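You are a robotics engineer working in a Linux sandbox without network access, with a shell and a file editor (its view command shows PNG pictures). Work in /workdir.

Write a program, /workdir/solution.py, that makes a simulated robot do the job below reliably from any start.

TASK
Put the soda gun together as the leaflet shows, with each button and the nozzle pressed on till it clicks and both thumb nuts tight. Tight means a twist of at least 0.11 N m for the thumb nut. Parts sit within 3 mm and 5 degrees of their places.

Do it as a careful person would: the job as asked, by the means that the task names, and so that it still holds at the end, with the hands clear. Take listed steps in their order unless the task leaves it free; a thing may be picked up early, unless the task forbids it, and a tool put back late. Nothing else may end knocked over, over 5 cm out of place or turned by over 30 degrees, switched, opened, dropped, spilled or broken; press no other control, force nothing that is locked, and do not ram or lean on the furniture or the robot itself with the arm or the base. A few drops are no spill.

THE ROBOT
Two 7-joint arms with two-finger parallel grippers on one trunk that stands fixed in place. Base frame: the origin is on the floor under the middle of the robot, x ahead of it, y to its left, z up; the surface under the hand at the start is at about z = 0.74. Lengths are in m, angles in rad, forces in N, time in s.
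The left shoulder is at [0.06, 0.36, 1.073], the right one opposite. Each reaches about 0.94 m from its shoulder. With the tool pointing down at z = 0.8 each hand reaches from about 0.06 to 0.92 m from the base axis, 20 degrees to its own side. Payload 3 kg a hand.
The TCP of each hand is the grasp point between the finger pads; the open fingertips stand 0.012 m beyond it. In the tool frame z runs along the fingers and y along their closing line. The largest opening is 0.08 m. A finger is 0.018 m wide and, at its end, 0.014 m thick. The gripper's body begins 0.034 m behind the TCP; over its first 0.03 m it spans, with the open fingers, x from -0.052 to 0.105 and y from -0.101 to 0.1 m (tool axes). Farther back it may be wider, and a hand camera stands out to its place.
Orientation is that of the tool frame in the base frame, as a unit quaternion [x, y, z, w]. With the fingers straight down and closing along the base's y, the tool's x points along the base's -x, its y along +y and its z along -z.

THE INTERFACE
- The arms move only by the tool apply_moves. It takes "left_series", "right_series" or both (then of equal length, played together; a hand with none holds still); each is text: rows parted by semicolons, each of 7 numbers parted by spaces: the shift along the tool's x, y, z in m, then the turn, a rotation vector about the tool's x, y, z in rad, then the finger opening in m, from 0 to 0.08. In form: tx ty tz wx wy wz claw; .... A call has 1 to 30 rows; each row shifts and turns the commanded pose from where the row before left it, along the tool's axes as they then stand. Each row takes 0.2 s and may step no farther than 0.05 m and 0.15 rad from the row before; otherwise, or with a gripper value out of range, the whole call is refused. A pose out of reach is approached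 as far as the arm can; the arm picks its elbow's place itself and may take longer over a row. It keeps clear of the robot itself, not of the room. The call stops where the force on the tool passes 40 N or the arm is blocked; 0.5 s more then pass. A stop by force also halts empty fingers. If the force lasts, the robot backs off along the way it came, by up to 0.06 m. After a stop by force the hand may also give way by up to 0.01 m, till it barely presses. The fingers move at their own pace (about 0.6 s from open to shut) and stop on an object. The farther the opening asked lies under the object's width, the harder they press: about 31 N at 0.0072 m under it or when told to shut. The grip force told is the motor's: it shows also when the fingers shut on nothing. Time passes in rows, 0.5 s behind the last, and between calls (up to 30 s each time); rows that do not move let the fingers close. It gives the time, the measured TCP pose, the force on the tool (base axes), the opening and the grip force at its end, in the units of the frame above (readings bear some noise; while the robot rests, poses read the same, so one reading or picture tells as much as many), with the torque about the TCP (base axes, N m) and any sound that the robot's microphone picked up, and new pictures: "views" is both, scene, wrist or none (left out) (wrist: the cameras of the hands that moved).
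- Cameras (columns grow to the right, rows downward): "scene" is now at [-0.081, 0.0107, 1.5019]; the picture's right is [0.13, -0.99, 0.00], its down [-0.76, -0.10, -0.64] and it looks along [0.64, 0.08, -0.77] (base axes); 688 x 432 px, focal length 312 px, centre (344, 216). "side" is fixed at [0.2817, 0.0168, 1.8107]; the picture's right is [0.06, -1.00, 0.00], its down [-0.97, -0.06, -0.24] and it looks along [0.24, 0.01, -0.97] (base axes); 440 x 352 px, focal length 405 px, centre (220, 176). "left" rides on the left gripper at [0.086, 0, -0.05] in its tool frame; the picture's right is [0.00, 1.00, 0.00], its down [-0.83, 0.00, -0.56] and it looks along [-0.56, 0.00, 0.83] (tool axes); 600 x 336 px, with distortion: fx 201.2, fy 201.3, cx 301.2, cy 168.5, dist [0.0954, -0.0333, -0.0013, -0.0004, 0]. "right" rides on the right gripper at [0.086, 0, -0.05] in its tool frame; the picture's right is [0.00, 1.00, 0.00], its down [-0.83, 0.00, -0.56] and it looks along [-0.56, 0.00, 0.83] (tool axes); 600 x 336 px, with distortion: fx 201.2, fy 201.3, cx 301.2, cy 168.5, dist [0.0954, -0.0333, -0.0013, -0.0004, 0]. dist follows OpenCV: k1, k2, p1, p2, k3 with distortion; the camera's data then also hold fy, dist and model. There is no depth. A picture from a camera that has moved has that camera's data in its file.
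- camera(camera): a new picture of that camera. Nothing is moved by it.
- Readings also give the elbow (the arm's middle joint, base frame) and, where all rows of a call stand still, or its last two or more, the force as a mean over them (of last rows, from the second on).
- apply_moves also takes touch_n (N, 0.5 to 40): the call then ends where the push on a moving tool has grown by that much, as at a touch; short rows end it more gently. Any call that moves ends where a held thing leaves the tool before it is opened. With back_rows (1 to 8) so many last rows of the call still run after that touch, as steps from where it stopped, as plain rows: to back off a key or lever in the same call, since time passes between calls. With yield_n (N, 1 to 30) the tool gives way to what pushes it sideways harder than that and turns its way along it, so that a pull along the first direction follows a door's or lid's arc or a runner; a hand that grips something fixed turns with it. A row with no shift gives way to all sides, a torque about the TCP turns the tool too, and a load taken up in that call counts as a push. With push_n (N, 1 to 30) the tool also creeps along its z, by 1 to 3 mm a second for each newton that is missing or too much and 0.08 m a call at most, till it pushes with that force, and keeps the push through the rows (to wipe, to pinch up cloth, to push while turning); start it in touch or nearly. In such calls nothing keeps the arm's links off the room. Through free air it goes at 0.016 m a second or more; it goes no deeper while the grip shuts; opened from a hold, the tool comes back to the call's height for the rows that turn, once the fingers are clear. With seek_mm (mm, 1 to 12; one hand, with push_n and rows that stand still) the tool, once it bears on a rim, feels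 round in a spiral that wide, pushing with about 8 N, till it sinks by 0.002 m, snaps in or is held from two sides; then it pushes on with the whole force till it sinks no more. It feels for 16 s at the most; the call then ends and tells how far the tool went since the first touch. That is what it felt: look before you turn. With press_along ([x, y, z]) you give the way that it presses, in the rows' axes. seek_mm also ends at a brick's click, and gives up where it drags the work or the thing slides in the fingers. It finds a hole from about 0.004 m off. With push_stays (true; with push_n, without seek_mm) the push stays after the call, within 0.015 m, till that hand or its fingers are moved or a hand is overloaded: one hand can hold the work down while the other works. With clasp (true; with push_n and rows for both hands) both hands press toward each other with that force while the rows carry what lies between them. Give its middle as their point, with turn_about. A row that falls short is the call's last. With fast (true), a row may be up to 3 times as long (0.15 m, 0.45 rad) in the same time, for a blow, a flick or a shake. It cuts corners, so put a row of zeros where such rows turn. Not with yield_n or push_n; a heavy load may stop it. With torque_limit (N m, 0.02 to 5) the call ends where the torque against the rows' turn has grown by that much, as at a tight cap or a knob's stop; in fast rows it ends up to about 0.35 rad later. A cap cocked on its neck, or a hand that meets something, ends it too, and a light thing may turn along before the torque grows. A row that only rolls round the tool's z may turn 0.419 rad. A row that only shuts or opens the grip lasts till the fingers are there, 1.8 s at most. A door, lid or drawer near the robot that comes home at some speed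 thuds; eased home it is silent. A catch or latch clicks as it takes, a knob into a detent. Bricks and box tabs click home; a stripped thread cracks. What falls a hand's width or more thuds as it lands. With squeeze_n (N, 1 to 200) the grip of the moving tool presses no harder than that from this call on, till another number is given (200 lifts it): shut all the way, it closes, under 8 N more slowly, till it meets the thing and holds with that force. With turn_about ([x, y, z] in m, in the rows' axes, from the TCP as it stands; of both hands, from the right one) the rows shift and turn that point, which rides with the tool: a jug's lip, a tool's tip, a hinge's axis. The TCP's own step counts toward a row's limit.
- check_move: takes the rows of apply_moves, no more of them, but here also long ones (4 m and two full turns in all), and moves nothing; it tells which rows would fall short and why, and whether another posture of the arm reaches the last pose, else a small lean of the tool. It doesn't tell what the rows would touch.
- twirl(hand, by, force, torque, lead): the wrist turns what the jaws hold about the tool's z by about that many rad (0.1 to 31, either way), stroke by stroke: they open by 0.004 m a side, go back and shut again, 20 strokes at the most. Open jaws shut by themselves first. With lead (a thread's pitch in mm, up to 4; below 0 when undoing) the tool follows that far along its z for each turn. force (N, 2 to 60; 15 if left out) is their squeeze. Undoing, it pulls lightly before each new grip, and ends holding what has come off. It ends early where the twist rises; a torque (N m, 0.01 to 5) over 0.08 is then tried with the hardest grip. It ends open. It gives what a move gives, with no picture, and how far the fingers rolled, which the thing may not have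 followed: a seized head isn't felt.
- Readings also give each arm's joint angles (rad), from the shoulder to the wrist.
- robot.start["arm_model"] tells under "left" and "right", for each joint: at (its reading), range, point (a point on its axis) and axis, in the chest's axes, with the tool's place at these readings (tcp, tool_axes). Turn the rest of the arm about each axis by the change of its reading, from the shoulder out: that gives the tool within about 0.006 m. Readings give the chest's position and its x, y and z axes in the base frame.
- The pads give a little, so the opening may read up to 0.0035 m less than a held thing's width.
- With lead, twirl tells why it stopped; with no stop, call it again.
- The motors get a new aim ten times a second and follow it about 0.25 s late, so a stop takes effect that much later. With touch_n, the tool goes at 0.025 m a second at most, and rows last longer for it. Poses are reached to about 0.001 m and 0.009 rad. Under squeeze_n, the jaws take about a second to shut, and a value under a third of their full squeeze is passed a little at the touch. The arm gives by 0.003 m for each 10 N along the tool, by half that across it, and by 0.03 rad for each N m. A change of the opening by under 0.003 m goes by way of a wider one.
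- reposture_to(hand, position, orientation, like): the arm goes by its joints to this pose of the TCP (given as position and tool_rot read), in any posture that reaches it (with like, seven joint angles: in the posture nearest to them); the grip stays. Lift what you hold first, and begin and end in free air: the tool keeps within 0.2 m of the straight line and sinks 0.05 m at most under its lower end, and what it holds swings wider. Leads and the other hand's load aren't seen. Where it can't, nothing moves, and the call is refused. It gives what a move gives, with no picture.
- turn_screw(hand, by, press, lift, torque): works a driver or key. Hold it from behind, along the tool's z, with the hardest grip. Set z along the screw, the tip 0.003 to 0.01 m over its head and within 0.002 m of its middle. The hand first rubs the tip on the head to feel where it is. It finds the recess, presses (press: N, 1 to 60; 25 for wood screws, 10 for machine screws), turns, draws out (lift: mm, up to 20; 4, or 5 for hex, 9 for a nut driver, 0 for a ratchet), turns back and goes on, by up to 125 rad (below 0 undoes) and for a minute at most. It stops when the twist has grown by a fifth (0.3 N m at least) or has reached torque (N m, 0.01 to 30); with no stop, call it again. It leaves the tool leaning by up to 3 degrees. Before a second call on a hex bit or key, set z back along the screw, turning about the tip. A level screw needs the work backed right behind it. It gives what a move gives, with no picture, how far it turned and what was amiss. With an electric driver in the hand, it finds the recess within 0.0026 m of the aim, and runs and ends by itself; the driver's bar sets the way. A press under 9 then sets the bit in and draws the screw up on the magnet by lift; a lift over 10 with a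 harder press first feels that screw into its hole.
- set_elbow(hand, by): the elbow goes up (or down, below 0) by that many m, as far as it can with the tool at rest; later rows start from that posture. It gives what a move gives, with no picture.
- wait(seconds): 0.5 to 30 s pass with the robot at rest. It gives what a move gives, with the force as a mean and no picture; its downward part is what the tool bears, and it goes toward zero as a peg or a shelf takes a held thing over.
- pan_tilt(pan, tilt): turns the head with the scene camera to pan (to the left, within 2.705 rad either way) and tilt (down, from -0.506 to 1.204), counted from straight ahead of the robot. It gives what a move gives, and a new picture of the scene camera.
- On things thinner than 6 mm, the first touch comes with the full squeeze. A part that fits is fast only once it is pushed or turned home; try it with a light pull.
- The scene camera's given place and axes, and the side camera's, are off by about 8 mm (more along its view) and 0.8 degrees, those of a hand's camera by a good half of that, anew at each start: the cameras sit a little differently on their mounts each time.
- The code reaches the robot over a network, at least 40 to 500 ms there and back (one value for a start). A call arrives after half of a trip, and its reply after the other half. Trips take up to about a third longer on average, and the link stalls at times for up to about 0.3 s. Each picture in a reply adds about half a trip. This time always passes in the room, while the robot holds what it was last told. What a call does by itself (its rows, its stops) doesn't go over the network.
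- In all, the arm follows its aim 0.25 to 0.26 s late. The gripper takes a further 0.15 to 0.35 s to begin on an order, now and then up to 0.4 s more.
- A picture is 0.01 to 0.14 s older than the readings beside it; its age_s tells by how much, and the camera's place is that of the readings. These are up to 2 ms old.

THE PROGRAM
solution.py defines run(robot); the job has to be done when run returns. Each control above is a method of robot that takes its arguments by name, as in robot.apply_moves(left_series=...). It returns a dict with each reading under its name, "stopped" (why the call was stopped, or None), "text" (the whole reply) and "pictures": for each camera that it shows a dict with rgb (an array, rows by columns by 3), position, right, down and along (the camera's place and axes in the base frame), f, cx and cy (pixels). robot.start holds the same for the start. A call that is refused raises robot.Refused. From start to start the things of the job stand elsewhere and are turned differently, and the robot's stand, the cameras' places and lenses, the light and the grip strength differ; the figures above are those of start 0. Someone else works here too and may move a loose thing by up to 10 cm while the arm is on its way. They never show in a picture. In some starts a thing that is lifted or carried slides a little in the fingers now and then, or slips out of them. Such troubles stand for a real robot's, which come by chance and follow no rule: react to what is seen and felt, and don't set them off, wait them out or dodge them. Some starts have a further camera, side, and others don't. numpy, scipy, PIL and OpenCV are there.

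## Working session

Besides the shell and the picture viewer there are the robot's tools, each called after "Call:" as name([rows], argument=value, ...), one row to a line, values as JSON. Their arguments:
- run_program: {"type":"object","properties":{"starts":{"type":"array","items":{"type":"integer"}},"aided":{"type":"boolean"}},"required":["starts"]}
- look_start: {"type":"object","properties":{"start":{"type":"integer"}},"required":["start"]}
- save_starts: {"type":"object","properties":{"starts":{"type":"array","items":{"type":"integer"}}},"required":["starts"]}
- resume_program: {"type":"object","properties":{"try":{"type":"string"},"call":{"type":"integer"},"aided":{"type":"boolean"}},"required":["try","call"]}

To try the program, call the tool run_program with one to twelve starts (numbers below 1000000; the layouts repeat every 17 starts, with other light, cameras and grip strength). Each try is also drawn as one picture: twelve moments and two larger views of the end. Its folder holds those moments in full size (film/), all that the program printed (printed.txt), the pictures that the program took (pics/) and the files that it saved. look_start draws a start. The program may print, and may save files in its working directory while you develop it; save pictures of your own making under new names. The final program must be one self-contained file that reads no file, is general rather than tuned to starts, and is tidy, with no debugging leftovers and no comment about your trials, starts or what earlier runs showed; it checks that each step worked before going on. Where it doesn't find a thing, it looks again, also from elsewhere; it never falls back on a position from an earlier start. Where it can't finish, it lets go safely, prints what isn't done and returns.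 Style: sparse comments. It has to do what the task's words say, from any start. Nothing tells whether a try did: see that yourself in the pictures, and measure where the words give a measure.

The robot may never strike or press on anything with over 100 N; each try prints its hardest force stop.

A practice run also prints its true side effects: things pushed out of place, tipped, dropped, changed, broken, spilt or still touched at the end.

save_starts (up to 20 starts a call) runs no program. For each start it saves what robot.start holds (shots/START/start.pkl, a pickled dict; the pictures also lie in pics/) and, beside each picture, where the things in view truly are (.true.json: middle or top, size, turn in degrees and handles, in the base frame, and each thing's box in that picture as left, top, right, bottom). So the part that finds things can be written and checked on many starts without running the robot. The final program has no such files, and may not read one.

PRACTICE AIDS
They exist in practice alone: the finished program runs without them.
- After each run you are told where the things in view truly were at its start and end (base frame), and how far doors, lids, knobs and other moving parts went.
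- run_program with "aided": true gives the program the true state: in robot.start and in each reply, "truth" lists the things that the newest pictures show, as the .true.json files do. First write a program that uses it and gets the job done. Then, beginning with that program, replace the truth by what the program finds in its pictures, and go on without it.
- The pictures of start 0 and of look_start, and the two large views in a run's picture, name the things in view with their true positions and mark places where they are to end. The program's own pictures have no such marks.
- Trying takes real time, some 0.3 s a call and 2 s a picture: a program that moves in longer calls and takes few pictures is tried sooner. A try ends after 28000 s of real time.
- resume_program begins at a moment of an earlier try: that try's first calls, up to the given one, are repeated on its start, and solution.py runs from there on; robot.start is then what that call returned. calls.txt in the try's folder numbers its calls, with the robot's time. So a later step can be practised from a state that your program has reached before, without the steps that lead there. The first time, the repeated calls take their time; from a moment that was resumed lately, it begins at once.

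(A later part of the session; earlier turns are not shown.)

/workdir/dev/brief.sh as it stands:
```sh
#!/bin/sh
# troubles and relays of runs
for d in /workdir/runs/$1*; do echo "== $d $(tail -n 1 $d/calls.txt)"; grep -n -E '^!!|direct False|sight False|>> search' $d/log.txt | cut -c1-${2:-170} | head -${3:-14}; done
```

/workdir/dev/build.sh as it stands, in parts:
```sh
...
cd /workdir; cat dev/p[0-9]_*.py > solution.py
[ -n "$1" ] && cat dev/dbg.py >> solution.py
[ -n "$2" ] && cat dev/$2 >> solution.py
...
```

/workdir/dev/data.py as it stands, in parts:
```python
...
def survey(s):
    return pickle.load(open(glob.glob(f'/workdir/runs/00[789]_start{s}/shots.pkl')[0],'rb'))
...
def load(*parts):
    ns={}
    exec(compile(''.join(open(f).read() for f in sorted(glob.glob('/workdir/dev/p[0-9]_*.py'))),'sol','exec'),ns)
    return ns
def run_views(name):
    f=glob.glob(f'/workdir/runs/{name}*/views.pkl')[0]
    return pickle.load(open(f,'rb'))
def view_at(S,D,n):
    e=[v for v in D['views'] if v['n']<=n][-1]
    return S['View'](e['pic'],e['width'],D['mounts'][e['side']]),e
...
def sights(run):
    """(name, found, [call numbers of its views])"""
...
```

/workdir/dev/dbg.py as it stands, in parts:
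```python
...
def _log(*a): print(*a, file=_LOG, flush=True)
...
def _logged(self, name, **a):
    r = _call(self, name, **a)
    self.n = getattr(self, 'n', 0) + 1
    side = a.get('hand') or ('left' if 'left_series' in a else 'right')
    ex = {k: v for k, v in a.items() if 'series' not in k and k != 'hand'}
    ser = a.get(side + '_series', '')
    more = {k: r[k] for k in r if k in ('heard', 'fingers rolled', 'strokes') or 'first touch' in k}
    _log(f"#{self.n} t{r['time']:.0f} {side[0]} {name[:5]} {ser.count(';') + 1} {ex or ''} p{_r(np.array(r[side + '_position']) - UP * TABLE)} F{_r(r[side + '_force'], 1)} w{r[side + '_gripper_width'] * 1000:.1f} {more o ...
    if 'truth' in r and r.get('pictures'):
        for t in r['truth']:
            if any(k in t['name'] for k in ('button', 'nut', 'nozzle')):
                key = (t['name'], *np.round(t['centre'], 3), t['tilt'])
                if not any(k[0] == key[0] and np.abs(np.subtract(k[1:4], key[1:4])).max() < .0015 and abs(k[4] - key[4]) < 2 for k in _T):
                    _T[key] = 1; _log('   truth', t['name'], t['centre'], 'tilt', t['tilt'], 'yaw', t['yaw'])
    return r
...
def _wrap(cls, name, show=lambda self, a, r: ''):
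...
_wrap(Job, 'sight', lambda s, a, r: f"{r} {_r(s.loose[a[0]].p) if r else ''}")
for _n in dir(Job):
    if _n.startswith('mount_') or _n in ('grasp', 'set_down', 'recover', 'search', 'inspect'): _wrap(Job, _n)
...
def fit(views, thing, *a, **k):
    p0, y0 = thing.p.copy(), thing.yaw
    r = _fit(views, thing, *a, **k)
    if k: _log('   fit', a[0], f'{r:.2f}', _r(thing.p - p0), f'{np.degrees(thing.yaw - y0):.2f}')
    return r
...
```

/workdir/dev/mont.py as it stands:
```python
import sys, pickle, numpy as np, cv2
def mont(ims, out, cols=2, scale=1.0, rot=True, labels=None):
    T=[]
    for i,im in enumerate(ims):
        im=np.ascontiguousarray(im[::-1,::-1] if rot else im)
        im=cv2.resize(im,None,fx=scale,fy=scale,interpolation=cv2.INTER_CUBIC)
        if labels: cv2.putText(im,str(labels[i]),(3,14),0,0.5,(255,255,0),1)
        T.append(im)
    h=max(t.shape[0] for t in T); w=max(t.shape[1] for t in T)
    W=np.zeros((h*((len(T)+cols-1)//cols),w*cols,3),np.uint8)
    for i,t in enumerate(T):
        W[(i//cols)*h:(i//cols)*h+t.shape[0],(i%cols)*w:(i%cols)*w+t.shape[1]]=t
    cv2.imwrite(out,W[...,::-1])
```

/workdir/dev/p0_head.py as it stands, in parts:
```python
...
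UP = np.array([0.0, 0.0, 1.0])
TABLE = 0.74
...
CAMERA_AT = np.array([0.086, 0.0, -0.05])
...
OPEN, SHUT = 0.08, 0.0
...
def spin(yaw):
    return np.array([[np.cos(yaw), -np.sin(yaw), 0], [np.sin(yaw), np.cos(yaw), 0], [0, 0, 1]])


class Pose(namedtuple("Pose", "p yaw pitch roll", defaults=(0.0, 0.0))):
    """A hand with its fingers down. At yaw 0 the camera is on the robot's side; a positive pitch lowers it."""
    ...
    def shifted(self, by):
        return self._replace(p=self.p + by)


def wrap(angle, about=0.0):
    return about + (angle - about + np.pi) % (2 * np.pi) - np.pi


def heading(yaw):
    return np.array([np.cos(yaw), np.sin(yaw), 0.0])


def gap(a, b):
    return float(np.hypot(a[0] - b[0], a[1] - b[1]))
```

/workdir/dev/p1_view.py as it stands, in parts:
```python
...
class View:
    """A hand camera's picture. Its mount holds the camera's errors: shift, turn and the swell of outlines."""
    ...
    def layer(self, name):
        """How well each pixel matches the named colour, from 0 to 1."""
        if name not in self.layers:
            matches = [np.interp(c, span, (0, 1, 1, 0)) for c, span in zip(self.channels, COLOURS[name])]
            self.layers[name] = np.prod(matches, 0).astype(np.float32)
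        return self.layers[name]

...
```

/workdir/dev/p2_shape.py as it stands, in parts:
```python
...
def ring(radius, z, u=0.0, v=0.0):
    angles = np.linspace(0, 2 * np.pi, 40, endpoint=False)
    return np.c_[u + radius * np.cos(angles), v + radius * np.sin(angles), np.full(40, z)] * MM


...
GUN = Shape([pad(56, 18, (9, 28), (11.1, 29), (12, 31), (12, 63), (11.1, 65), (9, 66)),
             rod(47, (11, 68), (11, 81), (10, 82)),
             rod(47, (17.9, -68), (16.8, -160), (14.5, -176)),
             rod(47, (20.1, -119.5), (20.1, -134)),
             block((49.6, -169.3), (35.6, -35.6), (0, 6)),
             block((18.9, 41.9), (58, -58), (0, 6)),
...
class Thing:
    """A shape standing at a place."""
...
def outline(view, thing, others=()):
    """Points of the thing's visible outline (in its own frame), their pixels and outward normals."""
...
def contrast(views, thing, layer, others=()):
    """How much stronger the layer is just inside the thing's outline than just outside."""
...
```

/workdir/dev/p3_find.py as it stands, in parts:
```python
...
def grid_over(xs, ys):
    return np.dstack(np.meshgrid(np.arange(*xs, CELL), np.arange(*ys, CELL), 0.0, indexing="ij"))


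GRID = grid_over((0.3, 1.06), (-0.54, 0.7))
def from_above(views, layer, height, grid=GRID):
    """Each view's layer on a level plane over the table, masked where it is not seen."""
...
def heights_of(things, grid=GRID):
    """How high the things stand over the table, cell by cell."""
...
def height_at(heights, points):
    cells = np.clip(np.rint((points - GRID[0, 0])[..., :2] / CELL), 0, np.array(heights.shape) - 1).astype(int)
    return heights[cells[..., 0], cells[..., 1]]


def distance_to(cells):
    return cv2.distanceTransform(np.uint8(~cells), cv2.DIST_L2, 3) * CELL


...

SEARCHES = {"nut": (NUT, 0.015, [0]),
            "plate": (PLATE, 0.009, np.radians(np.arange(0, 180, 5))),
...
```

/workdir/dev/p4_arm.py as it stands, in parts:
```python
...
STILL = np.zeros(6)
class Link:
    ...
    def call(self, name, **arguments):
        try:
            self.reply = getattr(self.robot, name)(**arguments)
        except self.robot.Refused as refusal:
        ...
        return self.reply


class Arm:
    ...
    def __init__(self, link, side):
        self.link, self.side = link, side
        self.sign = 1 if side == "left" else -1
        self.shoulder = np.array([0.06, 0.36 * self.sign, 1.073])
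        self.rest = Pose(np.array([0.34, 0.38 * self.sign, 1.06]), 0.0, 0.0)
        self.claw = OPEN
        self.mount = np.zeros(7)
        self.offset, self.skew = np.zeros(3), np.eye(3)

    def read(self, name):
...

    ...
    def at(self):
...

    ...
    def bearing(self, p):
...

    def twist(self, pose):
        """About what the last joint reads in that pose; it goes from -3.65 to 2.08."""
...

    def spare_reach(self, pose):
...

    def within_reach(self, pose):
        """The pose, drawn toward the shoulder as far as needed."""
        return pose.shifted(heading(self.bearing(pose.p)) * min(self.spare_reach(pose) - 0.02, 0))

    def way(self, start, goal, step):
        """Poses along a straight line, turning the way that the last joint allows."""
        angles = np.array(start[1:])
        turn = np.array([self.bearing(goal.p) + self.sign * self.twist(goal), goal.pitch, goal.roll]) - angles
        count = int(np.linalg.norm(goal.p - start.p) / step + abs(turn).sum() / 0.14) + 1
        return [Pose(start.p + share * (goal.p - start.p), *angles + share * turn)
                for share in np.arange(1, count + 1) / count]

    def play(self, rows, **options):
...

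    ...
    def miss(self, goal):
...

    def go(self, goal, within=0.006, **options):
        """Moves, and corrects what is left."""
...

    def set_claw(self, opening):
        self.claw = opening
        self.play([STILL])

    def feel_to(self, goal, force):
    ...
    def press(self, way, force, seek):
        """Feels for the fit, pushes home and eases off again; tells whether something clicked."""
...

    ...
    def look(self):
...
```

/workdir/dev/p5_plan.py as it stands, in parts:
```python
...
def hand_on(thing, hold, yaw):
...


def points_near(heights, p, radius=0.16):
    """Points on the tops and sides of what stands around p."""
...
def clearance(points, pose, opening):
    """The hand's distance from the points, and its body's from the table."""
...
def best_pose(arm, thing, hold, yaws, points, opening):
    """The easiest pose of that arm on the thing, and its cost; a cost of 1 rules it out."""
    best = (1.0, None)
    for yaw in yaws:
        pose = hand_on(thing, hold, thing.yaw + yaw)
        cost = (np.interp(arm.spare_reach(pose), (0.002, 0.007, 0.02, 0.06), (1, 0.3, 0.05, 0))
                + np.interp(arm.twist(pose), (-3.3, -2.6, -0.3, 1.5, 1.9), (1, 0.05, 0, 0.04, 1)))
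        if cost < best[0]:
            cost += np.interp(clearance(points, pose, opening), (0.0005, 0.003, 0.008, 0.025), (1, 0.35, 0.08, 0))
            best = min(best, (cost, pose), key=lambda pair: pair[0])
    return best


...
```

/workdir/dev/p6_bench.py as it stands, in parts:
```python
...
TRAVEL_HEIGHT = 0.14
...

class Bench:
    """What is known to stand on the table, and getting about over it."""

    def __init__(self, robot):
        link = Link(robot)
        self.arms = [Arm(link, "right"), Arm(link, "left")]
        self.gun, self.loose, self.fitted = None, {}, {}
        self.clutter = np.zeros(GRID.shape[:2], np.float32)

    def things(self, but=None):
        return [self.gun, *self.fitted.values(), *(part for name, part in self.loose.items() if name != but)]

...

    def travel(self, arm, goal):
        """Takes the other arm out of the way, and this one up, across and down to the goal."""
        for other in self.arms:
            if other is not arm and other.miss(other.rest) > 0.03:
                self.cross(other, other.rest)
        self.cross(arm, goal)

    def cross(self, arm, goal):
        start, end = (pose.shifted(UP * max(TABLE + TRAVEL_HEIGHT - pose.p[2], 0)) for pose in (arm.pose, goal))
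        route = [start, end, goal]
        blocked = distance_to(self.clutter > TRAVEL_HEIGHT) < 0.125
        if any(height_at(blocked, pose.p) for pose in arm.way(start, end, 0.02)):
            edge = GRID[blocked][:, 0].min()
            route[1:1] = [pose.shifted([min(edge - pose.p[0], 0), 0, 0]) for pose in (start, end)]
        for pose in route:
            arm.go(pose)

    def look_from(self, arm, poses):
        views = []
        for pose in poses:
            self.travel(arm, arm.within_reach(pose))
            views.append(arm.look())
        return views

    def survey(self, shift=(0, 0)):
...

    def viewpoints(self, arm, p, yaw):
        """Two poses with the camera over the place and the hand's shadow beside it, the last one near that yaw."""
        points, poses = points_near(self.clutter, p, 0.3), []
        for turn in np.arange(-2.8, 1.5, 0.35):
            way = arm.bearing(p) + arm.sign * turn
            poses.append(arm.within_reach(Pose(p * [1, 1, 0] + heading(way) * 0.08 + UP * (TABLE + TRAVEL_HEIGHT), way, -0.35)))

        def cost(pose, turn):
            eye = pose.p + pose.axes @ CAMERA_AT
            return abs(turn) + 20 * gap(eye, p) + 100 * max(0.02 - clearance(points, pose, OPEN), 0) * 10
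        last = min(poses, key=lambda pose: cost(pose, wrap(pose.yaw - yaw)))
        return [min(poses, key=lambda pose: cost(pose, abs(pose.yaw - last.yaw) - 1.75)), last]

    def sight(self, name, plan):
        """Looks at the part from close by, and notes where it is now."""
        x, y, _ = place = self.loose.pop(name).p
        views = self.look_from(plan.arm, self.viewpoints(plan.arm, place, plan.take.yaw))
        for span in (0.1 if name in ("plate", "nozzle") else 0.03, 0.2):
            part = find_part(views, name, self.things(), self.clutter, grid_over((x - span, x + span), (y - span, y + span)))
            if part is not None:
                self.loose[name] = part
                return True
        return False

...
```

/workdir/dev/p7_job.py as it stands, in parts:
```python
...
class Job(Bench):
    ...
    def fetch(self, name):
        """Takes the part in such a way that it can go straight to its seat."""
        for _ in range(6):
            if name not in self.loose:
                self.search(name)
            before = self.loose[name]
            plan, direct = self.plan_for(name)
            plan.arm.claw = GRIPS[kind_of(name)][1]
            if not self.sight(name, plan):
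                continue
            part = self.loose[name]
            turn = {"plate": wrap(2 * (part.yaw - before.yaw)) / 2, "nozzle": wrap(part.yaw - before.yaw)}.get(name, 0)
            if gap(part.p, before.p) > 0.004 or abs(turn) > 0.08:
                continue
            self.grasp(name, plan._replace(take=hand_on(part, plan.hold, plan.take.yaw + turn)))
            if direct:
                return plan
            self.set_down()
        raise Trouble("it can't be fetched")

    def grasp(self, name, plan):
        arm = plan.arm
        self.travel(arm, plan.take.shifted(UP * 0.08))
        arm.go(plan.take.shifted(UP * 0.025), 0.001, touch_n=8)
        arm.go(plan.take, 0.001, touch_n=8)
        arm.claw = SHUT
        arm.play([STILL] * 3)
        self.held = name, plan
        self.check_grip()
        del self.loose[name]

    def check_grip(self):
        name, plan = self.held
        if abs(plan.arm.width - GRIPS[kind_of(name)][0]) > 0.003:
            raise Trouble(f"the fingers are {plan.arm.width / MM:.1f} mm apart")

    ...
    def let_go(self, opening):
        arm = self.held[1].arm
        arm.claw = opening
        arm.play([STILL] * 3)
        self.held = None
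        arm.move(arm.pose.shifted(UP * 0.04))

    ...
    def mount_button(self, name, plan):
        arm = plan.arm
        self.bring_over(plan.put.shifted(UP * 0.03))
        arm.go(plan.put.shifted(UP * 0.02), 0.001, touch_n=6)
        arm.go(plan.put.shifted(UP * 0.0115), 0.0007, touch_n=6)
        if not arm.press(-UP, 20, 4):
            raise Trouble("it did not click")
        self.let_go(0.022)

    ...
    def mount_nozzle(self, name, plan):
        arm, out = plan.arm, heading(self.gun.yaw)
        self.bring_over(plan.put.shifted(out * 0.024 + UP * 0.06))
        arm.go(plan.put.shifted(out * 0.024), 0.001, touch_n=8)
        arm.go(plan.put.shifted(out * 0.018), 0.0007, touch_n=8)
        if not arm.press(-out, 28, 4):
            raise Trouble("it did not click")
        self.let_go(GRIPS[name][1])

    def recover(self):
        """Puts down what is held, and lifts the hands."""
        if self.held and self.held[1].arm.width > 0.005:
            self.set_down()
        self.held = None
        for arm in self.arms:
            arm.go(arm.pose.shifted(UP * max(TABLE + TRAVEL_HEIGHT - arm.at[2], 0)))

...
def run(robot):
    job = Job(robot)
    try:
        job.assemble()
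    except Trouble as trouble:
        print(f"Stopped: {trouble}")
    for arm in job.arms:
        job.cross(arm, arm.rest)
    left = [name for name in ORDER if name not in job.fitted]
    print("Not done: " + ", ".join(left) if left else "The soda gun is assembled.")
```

View /workdir/v/a.png

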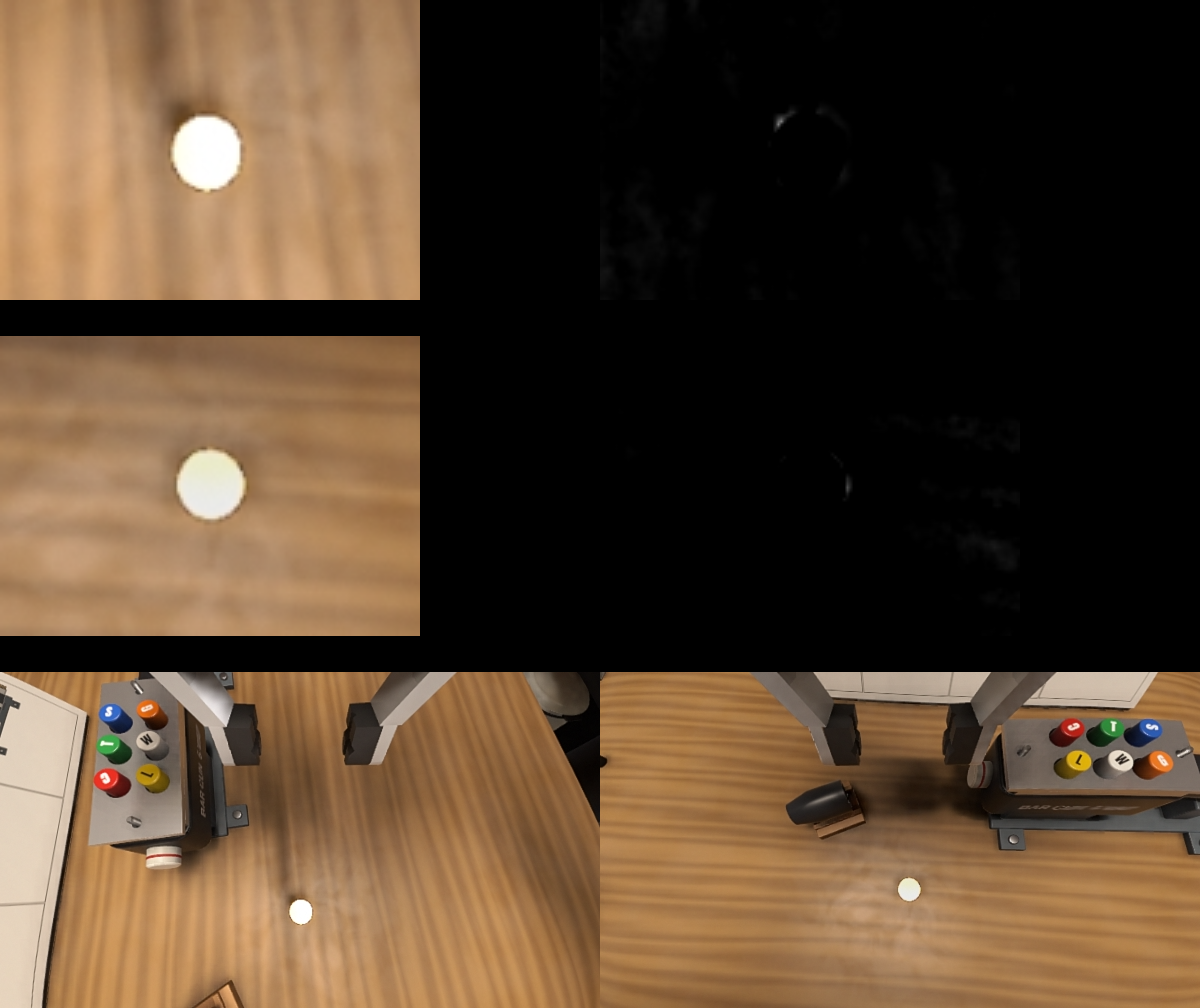

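```bash
cd /workdir
python3 - <<'EOF'
s=open('dev/p4_arm.py').read()
s=s.replace("self.rest = Pose(np.array([0.34, 0.38 * self.sign, 1.06]), 0.0, 0.0)","self.rest = Pose(np.array([0.4, 0.42 * self.sign, 1.15]), 0.0)")
s=s.replace('''    def within_reach(self, pose):
        """The pose, drawn toward the shoulder as far as needed."""
        return pose.shifted(heading(self.bearing(pose.p)) * min(self.spare_reach(pose) - 0.02, 0))
''','''    def within_reach(self, pose, spare=0.02):
        """The pose, drawn toward the shoulder as far as needed."""
        return pose.shifted(heading(self.bearing(pose.p)) * min(self.spare_reach(pose) - spare, 0))

    def strain(self, pose):
        """How awkward the pose is: 1 at the end of the reach or of the wrist's turn, or by the other arm's rest."""
        return (np.interp(self.spare_reach(pose), (0.002, 0.007, 0.02, 0.06), (1, 0.3, 0.05, 0))
                + np.interp(self.twist(pose), (-3.3, -2.6, -0.3, 1.5, 1.9), (1, 0.05, 0, 0.04, 1))
                + np.interp(gap(pose.p, self.rest.p * [1, -1, 1]), (0.27, 0.35, 0.6), (1, 0.15, 0)))
''')
s=s.replace('''        return [Pose(start.p + share * (goal.p - start.p), *angles + share * turn)
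                for share in np.arange(1, count + 1) / count]
''','''        spare = min(self.spare_reach(start), self.spare_reach(goal), 0.02) - 0.001
        return [self.within_reach(Pose(start.p + share * (goal.p - start.p), *angles + share * turn), spare)
                for share in np.arange(1, count + 1) / count]
''')
s=s.replace('''    def set_claw(self, opening):
        self.claw = opening
        self.play([STILL])
''','''    def raise_elbow(self):
        if abs(self.read("joint angles")[2]) > 0.35:
            self.link.call("set_elbow", hand=self.side, by=0.3)

    def set_claw(self, opening):
        self.claw = opening
        self.play([STILL] * 3)
''')
open('dev/p4_arm.py','w').write(s)

s=open('dev/p5_plan.py').read()
a=s.index("        cost = (np.interp(arm.spare_reach"); b=s.index("        if cost < best[0]:")
s=s[:a]+"        cost = arm.strain(pose)\n"+s[b:]
open('dev/p5_plan.py','w').write(s)

s=open('dev/p6_bench.py').read()
a=s.index('    def travel('); b=s.index('    def look_from')
s=s[:a]+'''    def travel(self, arm, goal):
        """Takes the other arm out of the way, and this one up, across and down to the goal."""
        for other in self.arms:
            if other is not arm:
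                self.park(other)
        self.cross(arm, goal)

    def park(self, arm):
        if arm.miss(arm.rest) > 0.03:
            self.cross(arm, arm.within_reach(Pose(aloft(arm.pose).p, arm.bearing(arm.at)), 0.08))
            self.cross(arm, arm.rest)

    def cross(self, arm, goal):
        route = [aloft(arm.pose), aloft(goal)]
        blocked = distance_to(self.clutter > TRAVEL_HEIGHT) < 0.125
        if any(height_at(blocked, pose.p) for pose in arm.way(*route, 0.02)):
            edge = GRID[blocked][:, 0].min()
            route[1:1] = [pose.shifted([min(edge - pose.p[0], 0), 0, 0]) for pose in route]
        for pose in route:
            arm.go(pose)
        arm.raise_elbow()
        arm.go(goal)

'''+s[b:]
s=s.replace('''

class Bench:''','''

def aloft(pose):
    return pose.shifted(UP * max(TABLE + TRAVEL_HEIGHT - pose.p[2], 0))


class Bench:''')
a=s.index('    def viewpoints('); b=s.index('    def sight(')
s=s[:a]+'''    def viewpoints(self, arm, p, yaw):
        """Two poses that show the place from different sides, without glare and out of the hand's shadow."""
        heights, points, choices = self.heights(), points_near(self.clutter, p, 0.3), []
        for way in arm.bearing(p) + arm.sign * np.arange(-2.6, 1.5, 0.4):
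            for side in (0.1, -0.1):
                wanted = aloft(Pose(p + spin(way) @ (0.065, side, 0), way, -0.25))
                pose = arm.within_reach(wanted)
                eye = pose.p + pose.axes @ CAMERA_AT
                rays = np.linspace(p + ring(10, 12)[::5], eye, 60)
                hidden = (height_at(heights, rays) > rays[..., 2] - TABLE).any(0).mean()
                cost = (5 * hidden + 30 * gap(pose.p, wanted.p) + 5 * arm.strain(pose)
                        + 10 * (clearance(points, pose, OPEN) < 0.02) + 0.3 * abs(wrap(way - yaw)))
                choices.append((cost, eye, pose))
        _, eye, last = min(choices, key=lambda choice: choice[0])
        return min(choices, key=lambda choice: choice[0] + 25 * max(0.14 - gap(choice[1], eye), 0))[2], last

'''+s[b:]
open('dev/p6_bench.py','w').write(s)

s=open('dev/p7_job.py').read()
s=s.replace('''        for _ in range(6):
            if name not in self.loose:''','''        doubted = False
        for _ in range(7):
            if name not in self.loose:''')
s=s.replace('''            self.grasp(name, plan._replace(take=hand_on(part, plan.hold, plan.take.yaw + turn)))
''','''            plan = plan._replace(take=hand_on(part, plan.hold, plan.take.yaw + turn))
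            if not self.approach(name, plan) and not doubted:
                doubted = True
                continue
            self.grasp(name, plan)
''')
a=s.index('    def grasp('); b=s.index('    def check_grip')
s=s[:a]+'''    def approach(self, name, plan):
        """Brings the open hand just over the part; tells whether the part is still there."""
        self.travel(plan.arm, plan.take.shifted(UP * 0.08))
        plan.arm.go(plan.take.shifted(UP * 0.03), 0.001, touch_n=8)
        return still_there(plan.arm.look(), self.loose[name], name, self.things(name))

    def grasp(self, name, plan):
        plan.arm.go(plan.take, 0.001, touch_n=8)
        plan.arm.set_claw(SHUT)
        self.held = name, plan
        self.check_grip()
        del self.loose[name]

'''+s[b:]
s=s.replace('''        arm.claw = opening
        arm.play([STILL] * 3)
''','''        arm.set_claw(opening)
''')
s=s.replace("if not arm.press(-UP, 20, 4):","if not any(arm.press(-UP, force, 4) for force in (20, 26, 26)):")
s=s.replace("if not arm.press(-out, 28, 4):","if not any(arm.press(-out, force, 4) for force in (26, 30, 30)):")
s=s.replace("arm.go(arm.pose.shifted(UP * max(TABLE + TRAVEL_HEIGHT - arm.at[2], 0)))","arm.go(aloft(arm.pose))")
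s=s.replace('''    for arm in job.arms:
        job.cross(arm, arm.rest)
''','''    for arm in job.arms:
        try:
            job.park(arm)
        except Trouble as trouble:
            print(trouble)
''')
open('dev/p7_job.py','w').write(s)

s=open('dev/p3_find.py').read()
s=s.replace('''SEARCHES = {''','''def still_there(view, part, name, others):
    """False if the view should show the part at its place and doesn't."""
    return len(outline(view, part, others)[0]) < 25 or contrast([view], part, name.split()[-1], others) > 0.05


SEARCHES = {''')
open('dev/p3_find.py','w').write(s)

s=open('dev/dbg.py').read()
s=s.replace("w{r[side + '_gripper_width'] * 1000:.1f} ","w{r[side + '_gripper_width'] * 1000:.1f} j{r[side + '_joint angles'][2]:.1f} ")
s=s.replace("for _n in dir(Job):","_wrap(Job, 'approach', lambda s, a, r: f'{a[0]} {r}')\nfor _n in dir(Job):")
s=s.replace("if k: _log('   fit'","if k and k.get('lifted'): _log('   fit'")
s=s.replace("{(r['stopped'] or '')[-90:]}","{(r['stopped'] or '').split('; the commanded')[0][-70:]}")
open('dev/dbg.py','w').write(s)
EOF
sed -i 's/sight False|/sight False|approach .* False|/' dev/brief.sh; dev/build.sh dbg
```

```text
1086 solution.py
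```

Call:
run_program(starts=[17,18,20,25], aided=true)

```text
start 17: the program ran to its end; ended at 73 s after 37 calls; force stops 0; side effects: none; picture: runs/015_start17/film.png
truly, at the start (base frame, m): button plate middle [0.462, -0.129, 0.744], turned 44.0 degrees; red button middle [0.605, 0.223, 0.748], turned -165.0 degrees; green button middle [0.584, 0.318, 0.748], turned -169.0 degrees; blue button middle [0.399, 0.192, 0.748], turned -44.0 degrees; yellow button middle [0.61, 0.161, 0.748], turned 143.0 degrees; white button middle [0.568, -0.019, 0.748], turned -17.0 degrees; orange button middle [0.761, 0.128, 0.748], turned 58.0 degrees; thumb nut middle [0.504, 0.139, 0.75], turned 176.0 degrees; thumb nut middle [0.598, -0.077, 0.75], turned 75.0 degrees; nozzle middle [0.682, 0.234, 0.765], turned -167.0 degrees; nozzle rest middle [0.686, 0.226, 0.747], turned -69.0 degrees; yellow dasher middle [0.573, 0.493, 0.776], turned 90.0 degrees; dust cap middle [0.658, 0.505, 0.75], turned 90.0 degrees; red dasher middle [0.573, 0.551, 0.776], turned 90.0 degrees; leaflet middle [0.932, -0.13, 0.873], turned -86.0 degrees; dust cap middle [0.718, 0.505, 0.75], turned 90.0 degrees
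truly, at the end (base frame, m): button plate middle [0.462, -0.129, 0.744], turned 44.0 degrees; red button middle [0.605, 0.223, 0.748], turned -165.0 degrees; green button middle [0.584, 0.318, 0.748], turned -169.0 degrees; blue button middle [0.399, 0.192, 0.748], turned -44.0 degrees; yellow button middle [0.61, 0.161, 0.748], turned 143.0 degrees; white button middle [0.568, -0.019, 0.748], turned -17.0 degrees; orange button middle [0.761, 0.128, 0.748], turned 58.0 degrees; thumb nut middle [0.504, 0.139, 0.75], turned 176.0 degrees; thumb nut middle [0.598, -0.077, 0.75], turned 75.0 degrees; nozzle middle [0.682, 0.234, 0.765], turned -167.0 degrees; yellow dasher middle [0.573, 0.493, 0.776], turned 90.0 degrees; red dasher middle [0.573, 0.551, 0.776], turned 90.0 degrees
Stopped: the right arm was stopped: stopped in row 14 (right hand): the arm was blocked (forearm on something outside); the commanded pose is now the measured one
the right arm was stopped: stopped in row 2 (right hand): the arm was blocked (forearm on something outside); the commanded pose is now the measured one
Not done: red, green, blue, yellow, white, orange, plate, front nut, rear nut, nozzle
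gun [682.2, 21.0] 89.92 cpu 6

start 18: the program ran to its end; ended at 1087 s after 381 calls; force stops 0; side effects: none; picture: runs/015_start18/film.png
truly, at the start (base frame, m): button plate middle [0.523, -0.072, 0.744], turned -104.0 degrees; red button middle [0.812, 0.089, 0.748], turned -119.0 degrees; green button middle [0.773, -0.012, 0.748], turned 149.0 degrees; blue button middle [0.743, 0.054, 0.748], turned -155.0 degrees; yellow button middle [0.642, -0.214, 0.748], turned 104.0 degrees; white button middle [0.627, 0.223, 0.748], turned -12.0 degrees; orange button middle [0.834, 0.174, 0.748], turned -106.0 degrees; thumb nut middle [0.699, -0.001, 0.75], turned 116.0 degrees; thumb nut middle [0.629, -0.16, 0.75], turned 161.0 degrees; nozzle middle [0.715, 0.156, 0.765], turned -168.0 degrees; nozzle rest middle [0.718, 0.148, 0.747], turned -70.0 degrees; yellow dasher middle [0.623, 0.343, 0.776], turned 90.0 degrees; dust cap middle [0.708, 0.355, 0.75], turned 90.0 degrees; dust cap middle [0.768, 0.355, 0.75], turned 90.0 degrees; red dasher middle [0.623, 0.401, 0.776], turned 90.0 degrees
truly, at the end (base frame, m): button plate middle [0.734, -0.129, 0.81], turned -90.0 degrees; red button middle [0.746, -0.104, 0.816], turned -168.0 degrees; green button middle [0.746, -0.13, 0.816], turned -172.0 degrees; blue button middle [0.746, -0.156, 0.816], turned -162.0 degrees; yellow button middle [0.72, -0.104, 0.816], turned 169.0 degrees; white button middle [0.72, -0.13, 0.816], turned -12.0 degrees; orange button middle [0.72, -0.156, 0.816], turned -128.0 degrees; thumb nut middle [0.733, -0.075, 0.825], turned 64.0 degrees; thumb nut middle [0.733, -0.185, 0.825], turned 144.0 degrees; nozzle middle [0.733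, -0.035, 0.787], turned -6.0 degrees; red dasher middle [0.623, 0.401, 0.776], turned 90.0 degrees; purple dasher middle [0.623, 0.459, 0.776], turned 90.0 degrees
The soda gun is assembled.
gun [733.3, -130.6] 90.01 cpu 40

start 20: the program ran to its end; ended at 1255 s after 386 calls; force stops 0; side effects: none; picture: runs/015_start20/film.png
truly, at the start (base frame, m): button plate middle [0.577, -0.021, 0.744], turned -23.0 degrees; red button middle [0.848, 0.22, 0.748], turned 34.0 degrees; green button middle [0.576, 0.141, 0.748], turned -97.0 degrees; blue button middle [0.692, 0.071, 0.748], turned 176.0 degrees; yellow button middle [0.669, 0.286, 0.748], turned -98.0 degrees; white button middle [0.853, 0.344, 0.748], turned -116.0 degrees; orange button middle [0.733, 0.154, 0.748], turned -53.0 degrees; thumb nut middle [0.683, 0.154, 0.75], turned -160.0 degrees; thumb nut middle [0.614, -0.304, 0.75], turned 64.0 degrees; nozzle middle [0.761, 0.242, 0.765], turned -164.0 degrees; nozzle rest middle [0.765, 0.234, 0.747], turned -67.0 degrees; yellow dasher middle [0.673, 0.493, 0.776], turned 90.0 degrees
truly, at the end (base frame, m): button plate middle [0.783, 0.021, 0.81], turned -90.0 degrees; red button middle [0.796, 0.046, 0.816], turned -33.0 degrees; green button middle [0.796, 0.02, 0.816], turned -102.0 degrees; blue button middle [0.796, -0.006, 0.816], turned 169.0 degrees; yellow button middle [0.77, 0.046, 0.816], turned -80.0 degrees; white button middle [0.77, 0.02, 0.816], turned -173.0 degrees; orange button middle [0.77, -0.006, 0.816], turned -107.0 degrees; thumb nut middle [0.783, 0.075, 0.825], turned 145.0 degrees; thumb nut middle [0.783, -0.035, 0.825], turned 64.0 degrees; nozzle middle [0.599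, 0.0, 0.755], turned -180.0 degrees
white: the left arm was stopped: stopped in row 1 (left hand): the held thing left the tool; the commanded pose is now the measured one
nozzle: the right arm was stopped: stopped in row 13 (right hand): the arm was blocked (forearm on something outside); the commanded pose is now the measured one
nozzle: the right arm was stopped: stopped in row 11 (right hand): the arm was blocked; the commanded pose is now the measured one
nozzle: no hand can get at it
nozzle: no hand can get at it
Not done: nozzle
gun [782.8, 20.4] 90.0 cpu 52

start 25: the program ran to its end; ended at 956 s after 446 calls; force stops 0; side effects: none; picture: runs/015_start25/film.png
truly, at the start (base frame, m): button plate middle [0.561, -0.222, 0.744], turned 126.0 degrees; red button middle [0.678, 0.044, 0.748], turned 122.0 degrees; green button middle [0.459, 0.004, 0.748], turned -177.0 degrees; blue button middle [0.418, 0.092, 0.748], turned 64.0 degrees; yellow button middle [0.411, 0.006, 0.748], turned -11.0 degrees; white button middle [0.551, -0.006, 0.748], turned 54.0 degrees; orange button middle [0.532, 0.202, 0.748], turned 87.0 degrees; thumb nut middle [0.646, 0.003, 0.75], turned 99.0 degrees; thumb nut middle [0.539, -0.094, 0.75], turned 24.0 degrees; nozzle middle [0.611, 0.149, 0.765], turned -163.0 degrees; nozzle rest middle [0.615, 0.141, 0.747], turned -66.0 degrees; yellow dasher middle [0.573, 0.393, 0.776], turned 90.0 degrees; dust cap middle [0.658, 0.405, 0.75], turned 90.0 degrees; red dasher middle [0.573, 0.451, 0.776], turned 90.0 degrees; dust cap middle [0.718, 0.405, 0.75], turned 90.0 degrees; drying block middle [0.573, 0.48, 0.75], turned -90.0 degrees
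truly, at the end (base frame, m): button plate middle [0.683, -0.08, 0.81], turned -90.0 degrees; red button middle [0.696, -0.054, 0.816], turned 125.0 degrees; green button middle [0.696, -0.08, 0.816], turned -159.0 degrees; blue button middle [0.696, -0.106, 0.816], turned 74.0 degrees; yellow button middle [0.67, -0.054, 0.816], turned -26.0 degrees; white button middle [0.67, -0.08, 0.816], turned 68.0 degrees; orange button middle [0.67, -0.106, 0.816], turned 76.0 degrees; thumb nut middle [0.575, -0.06, 0.75], turned 110.0 degrees; thumb nut middle [0.539, -0.094, 0.75], turned 24.0 degrees; nozzle middle [0.611, 0.149, 0.765], turned -163.0 degrees; yellow dasher middle [0.573, 0.393, 0.776], turned 90.0 degrees; red dasher middle [0.573, 0.451, 0.776], turned 90.0 degrees; purple dasher middle [0.573, 0.509, 0.776], turned 90.0 degrees; drying block middle [0.573, 0.48, 0.75], turned -90.0 degrees; green dasher middle [0.573, 0.567, 0.776], turned 90.0 degrees
plate: the right arm was stopped: stopped in row 5 (right hand): the held thing left the tool; the commanded pose is now the measured one
front nut: the left arm was stopped: stopped in row 5 (left hand): the held thing left the tool; the commanded pose is now the measured one
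front nut: the right arm was stopped: stopped in row 1 (right hand): the held thing left the tool; the commanded pose is now the measured one
front nut: the right arm was stopped: stopped in row 2 (right hand): the held thing left the tool; the commanded pose is now the measured one
front nut: it can't be fetched
Not done: front nut, rear nut, nozzle
gun [684.0, -79.6] 89.98 cpu 67
```

```bash
cd /workdir; grep -E '^#' runs/015_start17/log.txt | grep -v views | cut -c1-100 | tail -19; echo; grep -B7 -m1 "blocked" runs/015_start20/log.txt | cut -c1-150; echo; grep -B3 -A7 "^#.*left the tool" runs/015_start25/log.txt | grep -v -E "^(>>|!!)" | cut -c1-130 | head -50
```

```text
#11 t17 r apply 6  p[679.3, -251.0, 288.7] F[1.0, -1.0, 0.2] w80.1 j0.1  
#12 t20 r apply 11  p[402.2, -417.4, 407.4] F[0.1, 0.5, 0.3] w80.1 j-0.1  
#13 t23 l apply 11  p[518.8, 247.9, 289.7] F[0.2, 0.3, 0.3] w80.0 j0.1  
#15 t26 l apply 7  p[522.2, 21.7, 290.1] F[0.4, -0.4, 0.4] w80.0 j0.3  
#17 t28 l apply 7  p[679.2, 40.4, 287.9] F[-0.1, -0.3, 0.5] w80.0 j0.2  
#19 t32 l apply 8  p[680.7, 248.8, 291.8] F[-0.1, 0.3, -0.6] w80.0 j0.1  
#21 t39 l apply 6  p[680.5, 248.6, 292.5] F[1.1, 0.0, 0.2] w80.0 j0.1  
#22 t42 l apply 12  p[401.7, 420.4, 409.7] F[-0.9, -1.0, 0.1] w80.0 j-0.1  
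#23 t47 r apply 22  p[683.3, -3.0, 148.6] F[0.4, -0.6, 0.3] w80.1 j0.2  
#25 t51 r apply 13  p[683.4, 1.7, 151.1] F[0.6, 0.0, 0.0] w80.1 j0.4  
#26 t52 r set_e 1 {'by': 0.3} p[683.1, 2.0, 151.2] F[-0.3, 0.4, -0.7] w80.1 j0.3  
#28 t56 r apply 14  p[683.4, -0.1, 148.6] F[0.7, 0.2, 0.4] w80.1 j0.4  
#29 t57 r set_e 1 {'by': 0.3} p[683.0, -0.3, 148.2] F[0.1, -0.4, -0.3] w80.1 j0.3  
#31 t61 r apply 12  p[682.9, 1.2, 149.4] F[0.0, 0.6, 0.8] w80.1 j0.6  
#32 t62 r set_e 1 {'by': 0.3} p[683.0, 1.5, 149.9] F[0.2, 1.2, 0.5] w80.1 j0.1  
#34 t68 r apply 19  p[682.4, 1.3, 150.3] F[-0.1, 0.4, 0.0] w80.1 j-0.3  
#35 t71 r apply 19  p[498.2, -272.5, 314.4] F[-0.6, 0.1, 0.6] w80.1 j-0.5  ow 14 (right hand): the a
#36 t72 r set_e 1 {'by': 0.3} p[498.3, -272.6, 314.7] F[0.0, 0.3, -0.8] w80.1 j-0.5  
#37 t73 r apply 8  p[495.2, -274.4, 314.8] F[-0.2, -0.7, 0.6] w80.1 j-0.4  row 2 (right hand): the a

#306 t1087 r twirl 1 {'by': 15, 'force': 15, 'torque': 0.14, 'lead': 0.8} p[783.1, -35.2, 96.6] F[0.4, 0.4, 0.5] w33.2 j-0.4 {'fingers rolled': 0.035,
#307 t1089 r apply 3  p[781.7, -36.2, 135.7] F[0.3, 0.1, 0.2] w38.0 j-0.4  
>> plan_for nozzle
<< plan_for cost 0.33 left (0.003, 0.0325, 0.36, 0.0, 0.0) take [761.7, 241.8, 32.5] 5.14 put [782.8, 114.1, 54.0] 4.71 direct True
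>> sight nozzle
#308 t1092 r apply 12  p[724.9, -61.5, 139.9] F[0.3, 0.1, 0.6] w38.0 j-0.7  
#309 t1094 r set_e 1 {'by': 0.3} p[724.4, -60.8, 139.7] F[0.2, 0.6, 0.5] w38.0 j-0.4  
#310 t1098 r apply 18  p[511.9, -293.9, 307.6] F[0.2, -0.4, -0.2] w38.0 j-0.5  ow 13 (right hand): the arm was blocked (forearm on something outside)

#213 t459 r apply 2 {'touch_n': 8} p[560.6, -221.7, 13.9] F[-0.2, 0.4, -0.3] w80.1 j0.0  
#214 t461 r apply 3  p[560.7, -220.9, 13.9] F[0.6, 0.6, 0.3] w58.0 j0.0  
#215 t463 r apply 5  p[560.2, -220.2, 139.8] F[-0.1, -0.3, 0.4] w0.0 j0.1  stopped in row 5 (right hand): the held thing left the 
#216 t468 r apply 16  p[519.5, -249.5, 288.7] F[-0.9, 0.3, 0.1] w0.0 j0.1  
#217 t469 r apply 1 {'views': 'wrist'} p[519.4, -249.6, 288.6] F[0.3, 0.2, 0.7] w0.0 j0.1  
   truth button plate [0.537, -0.233, 0.744] tilt 0 yaw 127.0
#218 t471 r apply 7  p[518.4, -21.8, 289.5] F[0.2, -0.2, 0.0] w0.0 j0.3  
--
#291 t632 l apply 2 {'touch_n': 8} p[579.0, 0.3, 19.3] F[0.3, 0.4, 0.3] w37.5 j0.2  
#292 t634 l apply 3  p[579.0, 0.4, 19.2] F[-0.6, 0.4, 0.3] w21.3 j0.2  
#293 t636 l apply 5  p[579.2, -1.5, 139.8] F[-0.5, 0.1, -0.5] w0.0 j0.2  stopped in row 5 (left hand): the held thing left the too
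#294 t638 l apply 3  p[579.2, -1.5, 139.6] F[-0.3, 0.6, 0.0] w0.0 j0.2  
#295 t642 l apply 19  p[394.2, 416.6, 411.2] F[-0.1, 0.5, 0.0] w0.0 j-0.1  
#296 t644 l apply 2  p[401.2, 419.2, 410.2] F[-0.2, 0.3, 0.1] w0.0 j-0.1  
#297 t647 r apply 11  p[517.7, -250.6, 289.2] F[0.3, 0.1, -0.7] w38.2 j-0.2  
--
#328 t714 r apply 3  p[541.6, -23.8, 17.9] F[0.9, 0.3, -0.4] w20.1 j0.1  
#329 t716 r apply 5  p[543.8, -23.7, 139.0] F[0.2, 0.5, 0.1] w0.0 j0.2 {'heard': 'thud'} 
#330 t717 r apply 6  p[544.9, -23.6, 138.6] F[1.0, 0.2, -0.1] w0.0 j0.2  stopped in row 1 (right hand): the held thing left the to
#331 t721 r apply 17  p[518.8, -249.6, 288.6] F[0.0, 0.2, 0.2] w0.0 j0.0  
#332 t722 r apply 1 {'views': 'wrist'} p[518.9, -249.7, 288.6] F[0.4, 0.8, 0.3] w0.0 j0.0  
   truth thumb nut [0.559, -0.039, 0.75] tilt 180 yaw 132.0
#333 t725 r apply 7  p[520.3, -19.0, 289.0] F[0.4, 1.1, 0.5] w0.0 j0.2  
--
#393 t843 r apply 3  p[559.9, -44.7, 18.5] F[0.5, 0.2, 0.1] w20.6 j0.2  
#394 t845 r apply 5  p[562.0, -44.6, 138.7] F[0.4, 1.1, -0.2] w20.6 j0.3 {'heard': 'thud'} 
#395 t846 r apply 7  p[566.4, -43.1, 138.3] F[1.0, 0.8, 0.4] w0.0 j0.3  stopped in row 2 (right hand): the held thing left the too
#396 t850 r apply 16  p[518.1, -248.8, 288.6] F[0.0, 0.3, -1.0] w0.0 j0.2  
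#397 t851 r apply 1 {'views': 'wrist'} p[518.2, -248.6, 288.4] F[0.4, 1.3, 0.4] w0.0 j0.2  
   truth thumb nut [0.575, -0.06, 0.75] tilt 180 yaw 110.0
#398 t853 r apply 7  p[517.5, -21.8, 287.7] F[-1.1, 0.0, -0.2] w0.0 j0.3  
```

```bash
cd /workdir
cat > dev/t17.py <<'EOF'
from data import *
S=load(); globals().update(S)
G=pickle.load(open('dev/guns.pkl','rb')); ims=[]
grid=grid_over((0.2,1.2),(-0.9,0.1))
for s in (17,20,25,18):
    p,yaw,M=G[s]
    Vs=[View(sh['pic'],.08,M[sh['side']]) for sh in survey(s)]
    w=from_above(Vs,'wood',0,grid).max(0).filled(0)>.6
    row=w[150:250].mean(0)>.5; col=w[:,300:400].mean(1)>.5
    print(s,p[:2].round(3),'right edge',grid[0,row.argmax(),1].round(3),'near edge',grid[col.argmax(),0,0].round(3))
EOF
python3 dev/t17.py; grep -E "truth (white|thumb|nozzle |button pl)" runs/015_start20/log.txt | tail -9;  grep -A12 "mount_nozzle" runs/015_start18/log.txt | cut -c1-250
```

```text
17 [0.681 0.02 ] right edge -0.58 near edge 0.262
20 [0.782 0.023] right edge -0.578 near edge 0.362
25 [ 0.684 -0.077] right edge -0.676 near edge 0.264
18 [ 0.735 -0.13 ] right edge -0.73 near edge 0.314
   truth nozzle [0.761, 0.242, 0.765] tilt 90 yaw -164.0
   truth nozzle rest [0.765, 0.234, 0.747] tilt 0 yaw -67.0
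   truth white button [0.851, 0.343, 0.748] tilt 0 yaw -142.0
   truth white button [0.77, 0.02, 0.816] tilt 0 yaw -173.0
   truth button plate [0.782, 0.02, 0.861] tilt 0 yaw -91.0
   truth button plate [0.783, 0.021, 0.81] tilt 0 yaw -90.0
   truth thumb nut [0.783, 0.075, 0.825] tilt 0 yaw 145.0
   truth thumb nut [0.783, -0.035, 0.825] tilt 0 yaw 64.0
   truth nozzle [0.599, 0.0, 0.755] tilt 90 yaw -180.0
>> mount_nozzle nozzle
#363 t1055 l apply 4  p[713.0, 151.8, 140.6] F[-0.4, 0.0, 0.5] w30.5 j0.1  
#364 t1057 l apply 8  p[733.6, -12.0, 139.0] F[0.4, -0.2, 0.2] w30.5 j0.1  
#365 t1058 l apply 2  p[732.1, -12.0, 113.8] F[-0.4, -0.4, -0.6] w30.5 j0.1  
#366 t1061 l apply 3 {'touch_n': 8} p[732.9, -12.8, 56.8] F[0.1, -0.3, -0.1] w30.5 j0.1  
#367 t1062 l apply 2 {'touch_n': 8} p[733.0, -12.9, 53.5] F[-0.3, 0.8, -0.4] w30.5 j0.1  
#368 t1063 l apply 2 {'touch_n': 8} p[732.1, -18.6, 53.6] F[0.6, -0.2, -0.6] w30.5 j0.1  
#369 t1064 l apply 2 {'touch_n': 8} p[732.7, -19.9, 53.2] F[-0.5, -0.4, -0.5] w30.5 j0.1  
#370 t1065 l apply 2 {'touch_n': 8} p[733.1, -18.3, 54.5] F[-0.2, 0.0, -0.2] w30.5 j0.1  
#371 t1066 l apply 2 {'touch_n': 8} p[733.4, -19.3, 54.4] F[0.1, 0.4, -0.2] w30.5 j0.1  
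#372 t1067 l apply 2 {'touch_n': 8} p[731.9, -19.1, 53.0] F[0.4, 0.0, 0.3] w30.5 j0.1  
#373 t1068 l apply 2 {'touch_n': 8} p[732.0, -18.9, 53.9] F[0.4, -0.6, 0.8] w30.5 j0.1  
#374 t1073 l apply 3 {'push_n': 26, 'seek_mm': 4, 'press_along': [-0.936, 0.0015, 0.352]} p[733.1, -36.4, 54.1] F[0.2, 2.2, -0.8] w30.5 j0.1 {'the left tool went since the first touch': [0.0002, -0.0065, 0.0], 'heard': 'snap'}  row 3 (left hand): it 
```

```bash
cd /workdir; awk '/>> plan_for nozzle/{f=1} f' runs/015_start20/log.txt | grep -E "^(<<|!!|>> (set|mount|search))|truth" | cut -c1-200
```

```text
<< plan_for cost 0.33 left (0.003, 0.0325, 0.36, 0.0, 0.0) take [761.7, 241.8, 32.5] 5.14 put [782.8, 114.1, 54.0] 4.71 direct True
!! sight the right arm was stopped: stopped in row 13 (right hand): the arm was blocked (forearm on something outside); the commanded pose is now the measured one
>> search nozzle
   truth thumb nut [0.783, -0.035, 0.825] tilt 0 yaw 64.0
!! search the right arm was stopped: stopped in row 11 (right hand): the arm was blocked; the commanded pose is now the measured one
>> search nozzle
<< take_stock {'nozzle': [761.1, 242.8]}
<< plan_for cost 0.40 left (0.003, 0.0325, 0.36, 0.0, 0.0) take [761.6, 241.7, 32.5] 5.12 put [598.0, -1.2, 32.5] 4.71 direct False
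<< sight True [760.8, 242.5, 740.0]
<< approach nozzle True
>> set_down
<< plan_for cost 0.51 left (0.003, 0.0325, 0.36, 0.0, 0.0) take [598.0, -1.2, 32.5] 4.71 put [508.0, -1.2, 32.5] 4.71 direct False
   truth nozzle [0.599, 0.0, 0.755] tilt 90 yaw -180.0
<< sight False 
>> search nozzle
<< take_stock {'nozzle': [599.2, -0.1]}
!! plan_for no hand can get at it
!! plan_for no hand can get at it
```

```bash
cd /workdir; cat > dev/t15.py <<'EOF'
from data import *
S=load(); globals().update(S)
D=run_views('015_start20'); gun=Thing(GUN,*D['gun'])
cl=D['clutter'].astype(np.float32)
im=np.dstack([np.sqrt(cl/.27)*255,np.sqrt(heights_of([gun])/.09)*255,cl*0]).astype(np.uint8)
name,ok,ns=[s for s in sights('015_start20') if not s[1]][-1]
Vs=[view_at(S,D,n)[0] for n in ns]
mont([im,np.uint8(Vs[0].rgb),np.uint8(Vs[1].rgb),np.uint8(Vs[1].layer('nozzle')*255)[...,None].repeat(3,2)],'v/a.png',2,.8)
EOF
python3 dev/t15.py
```

```text
(no output)
```

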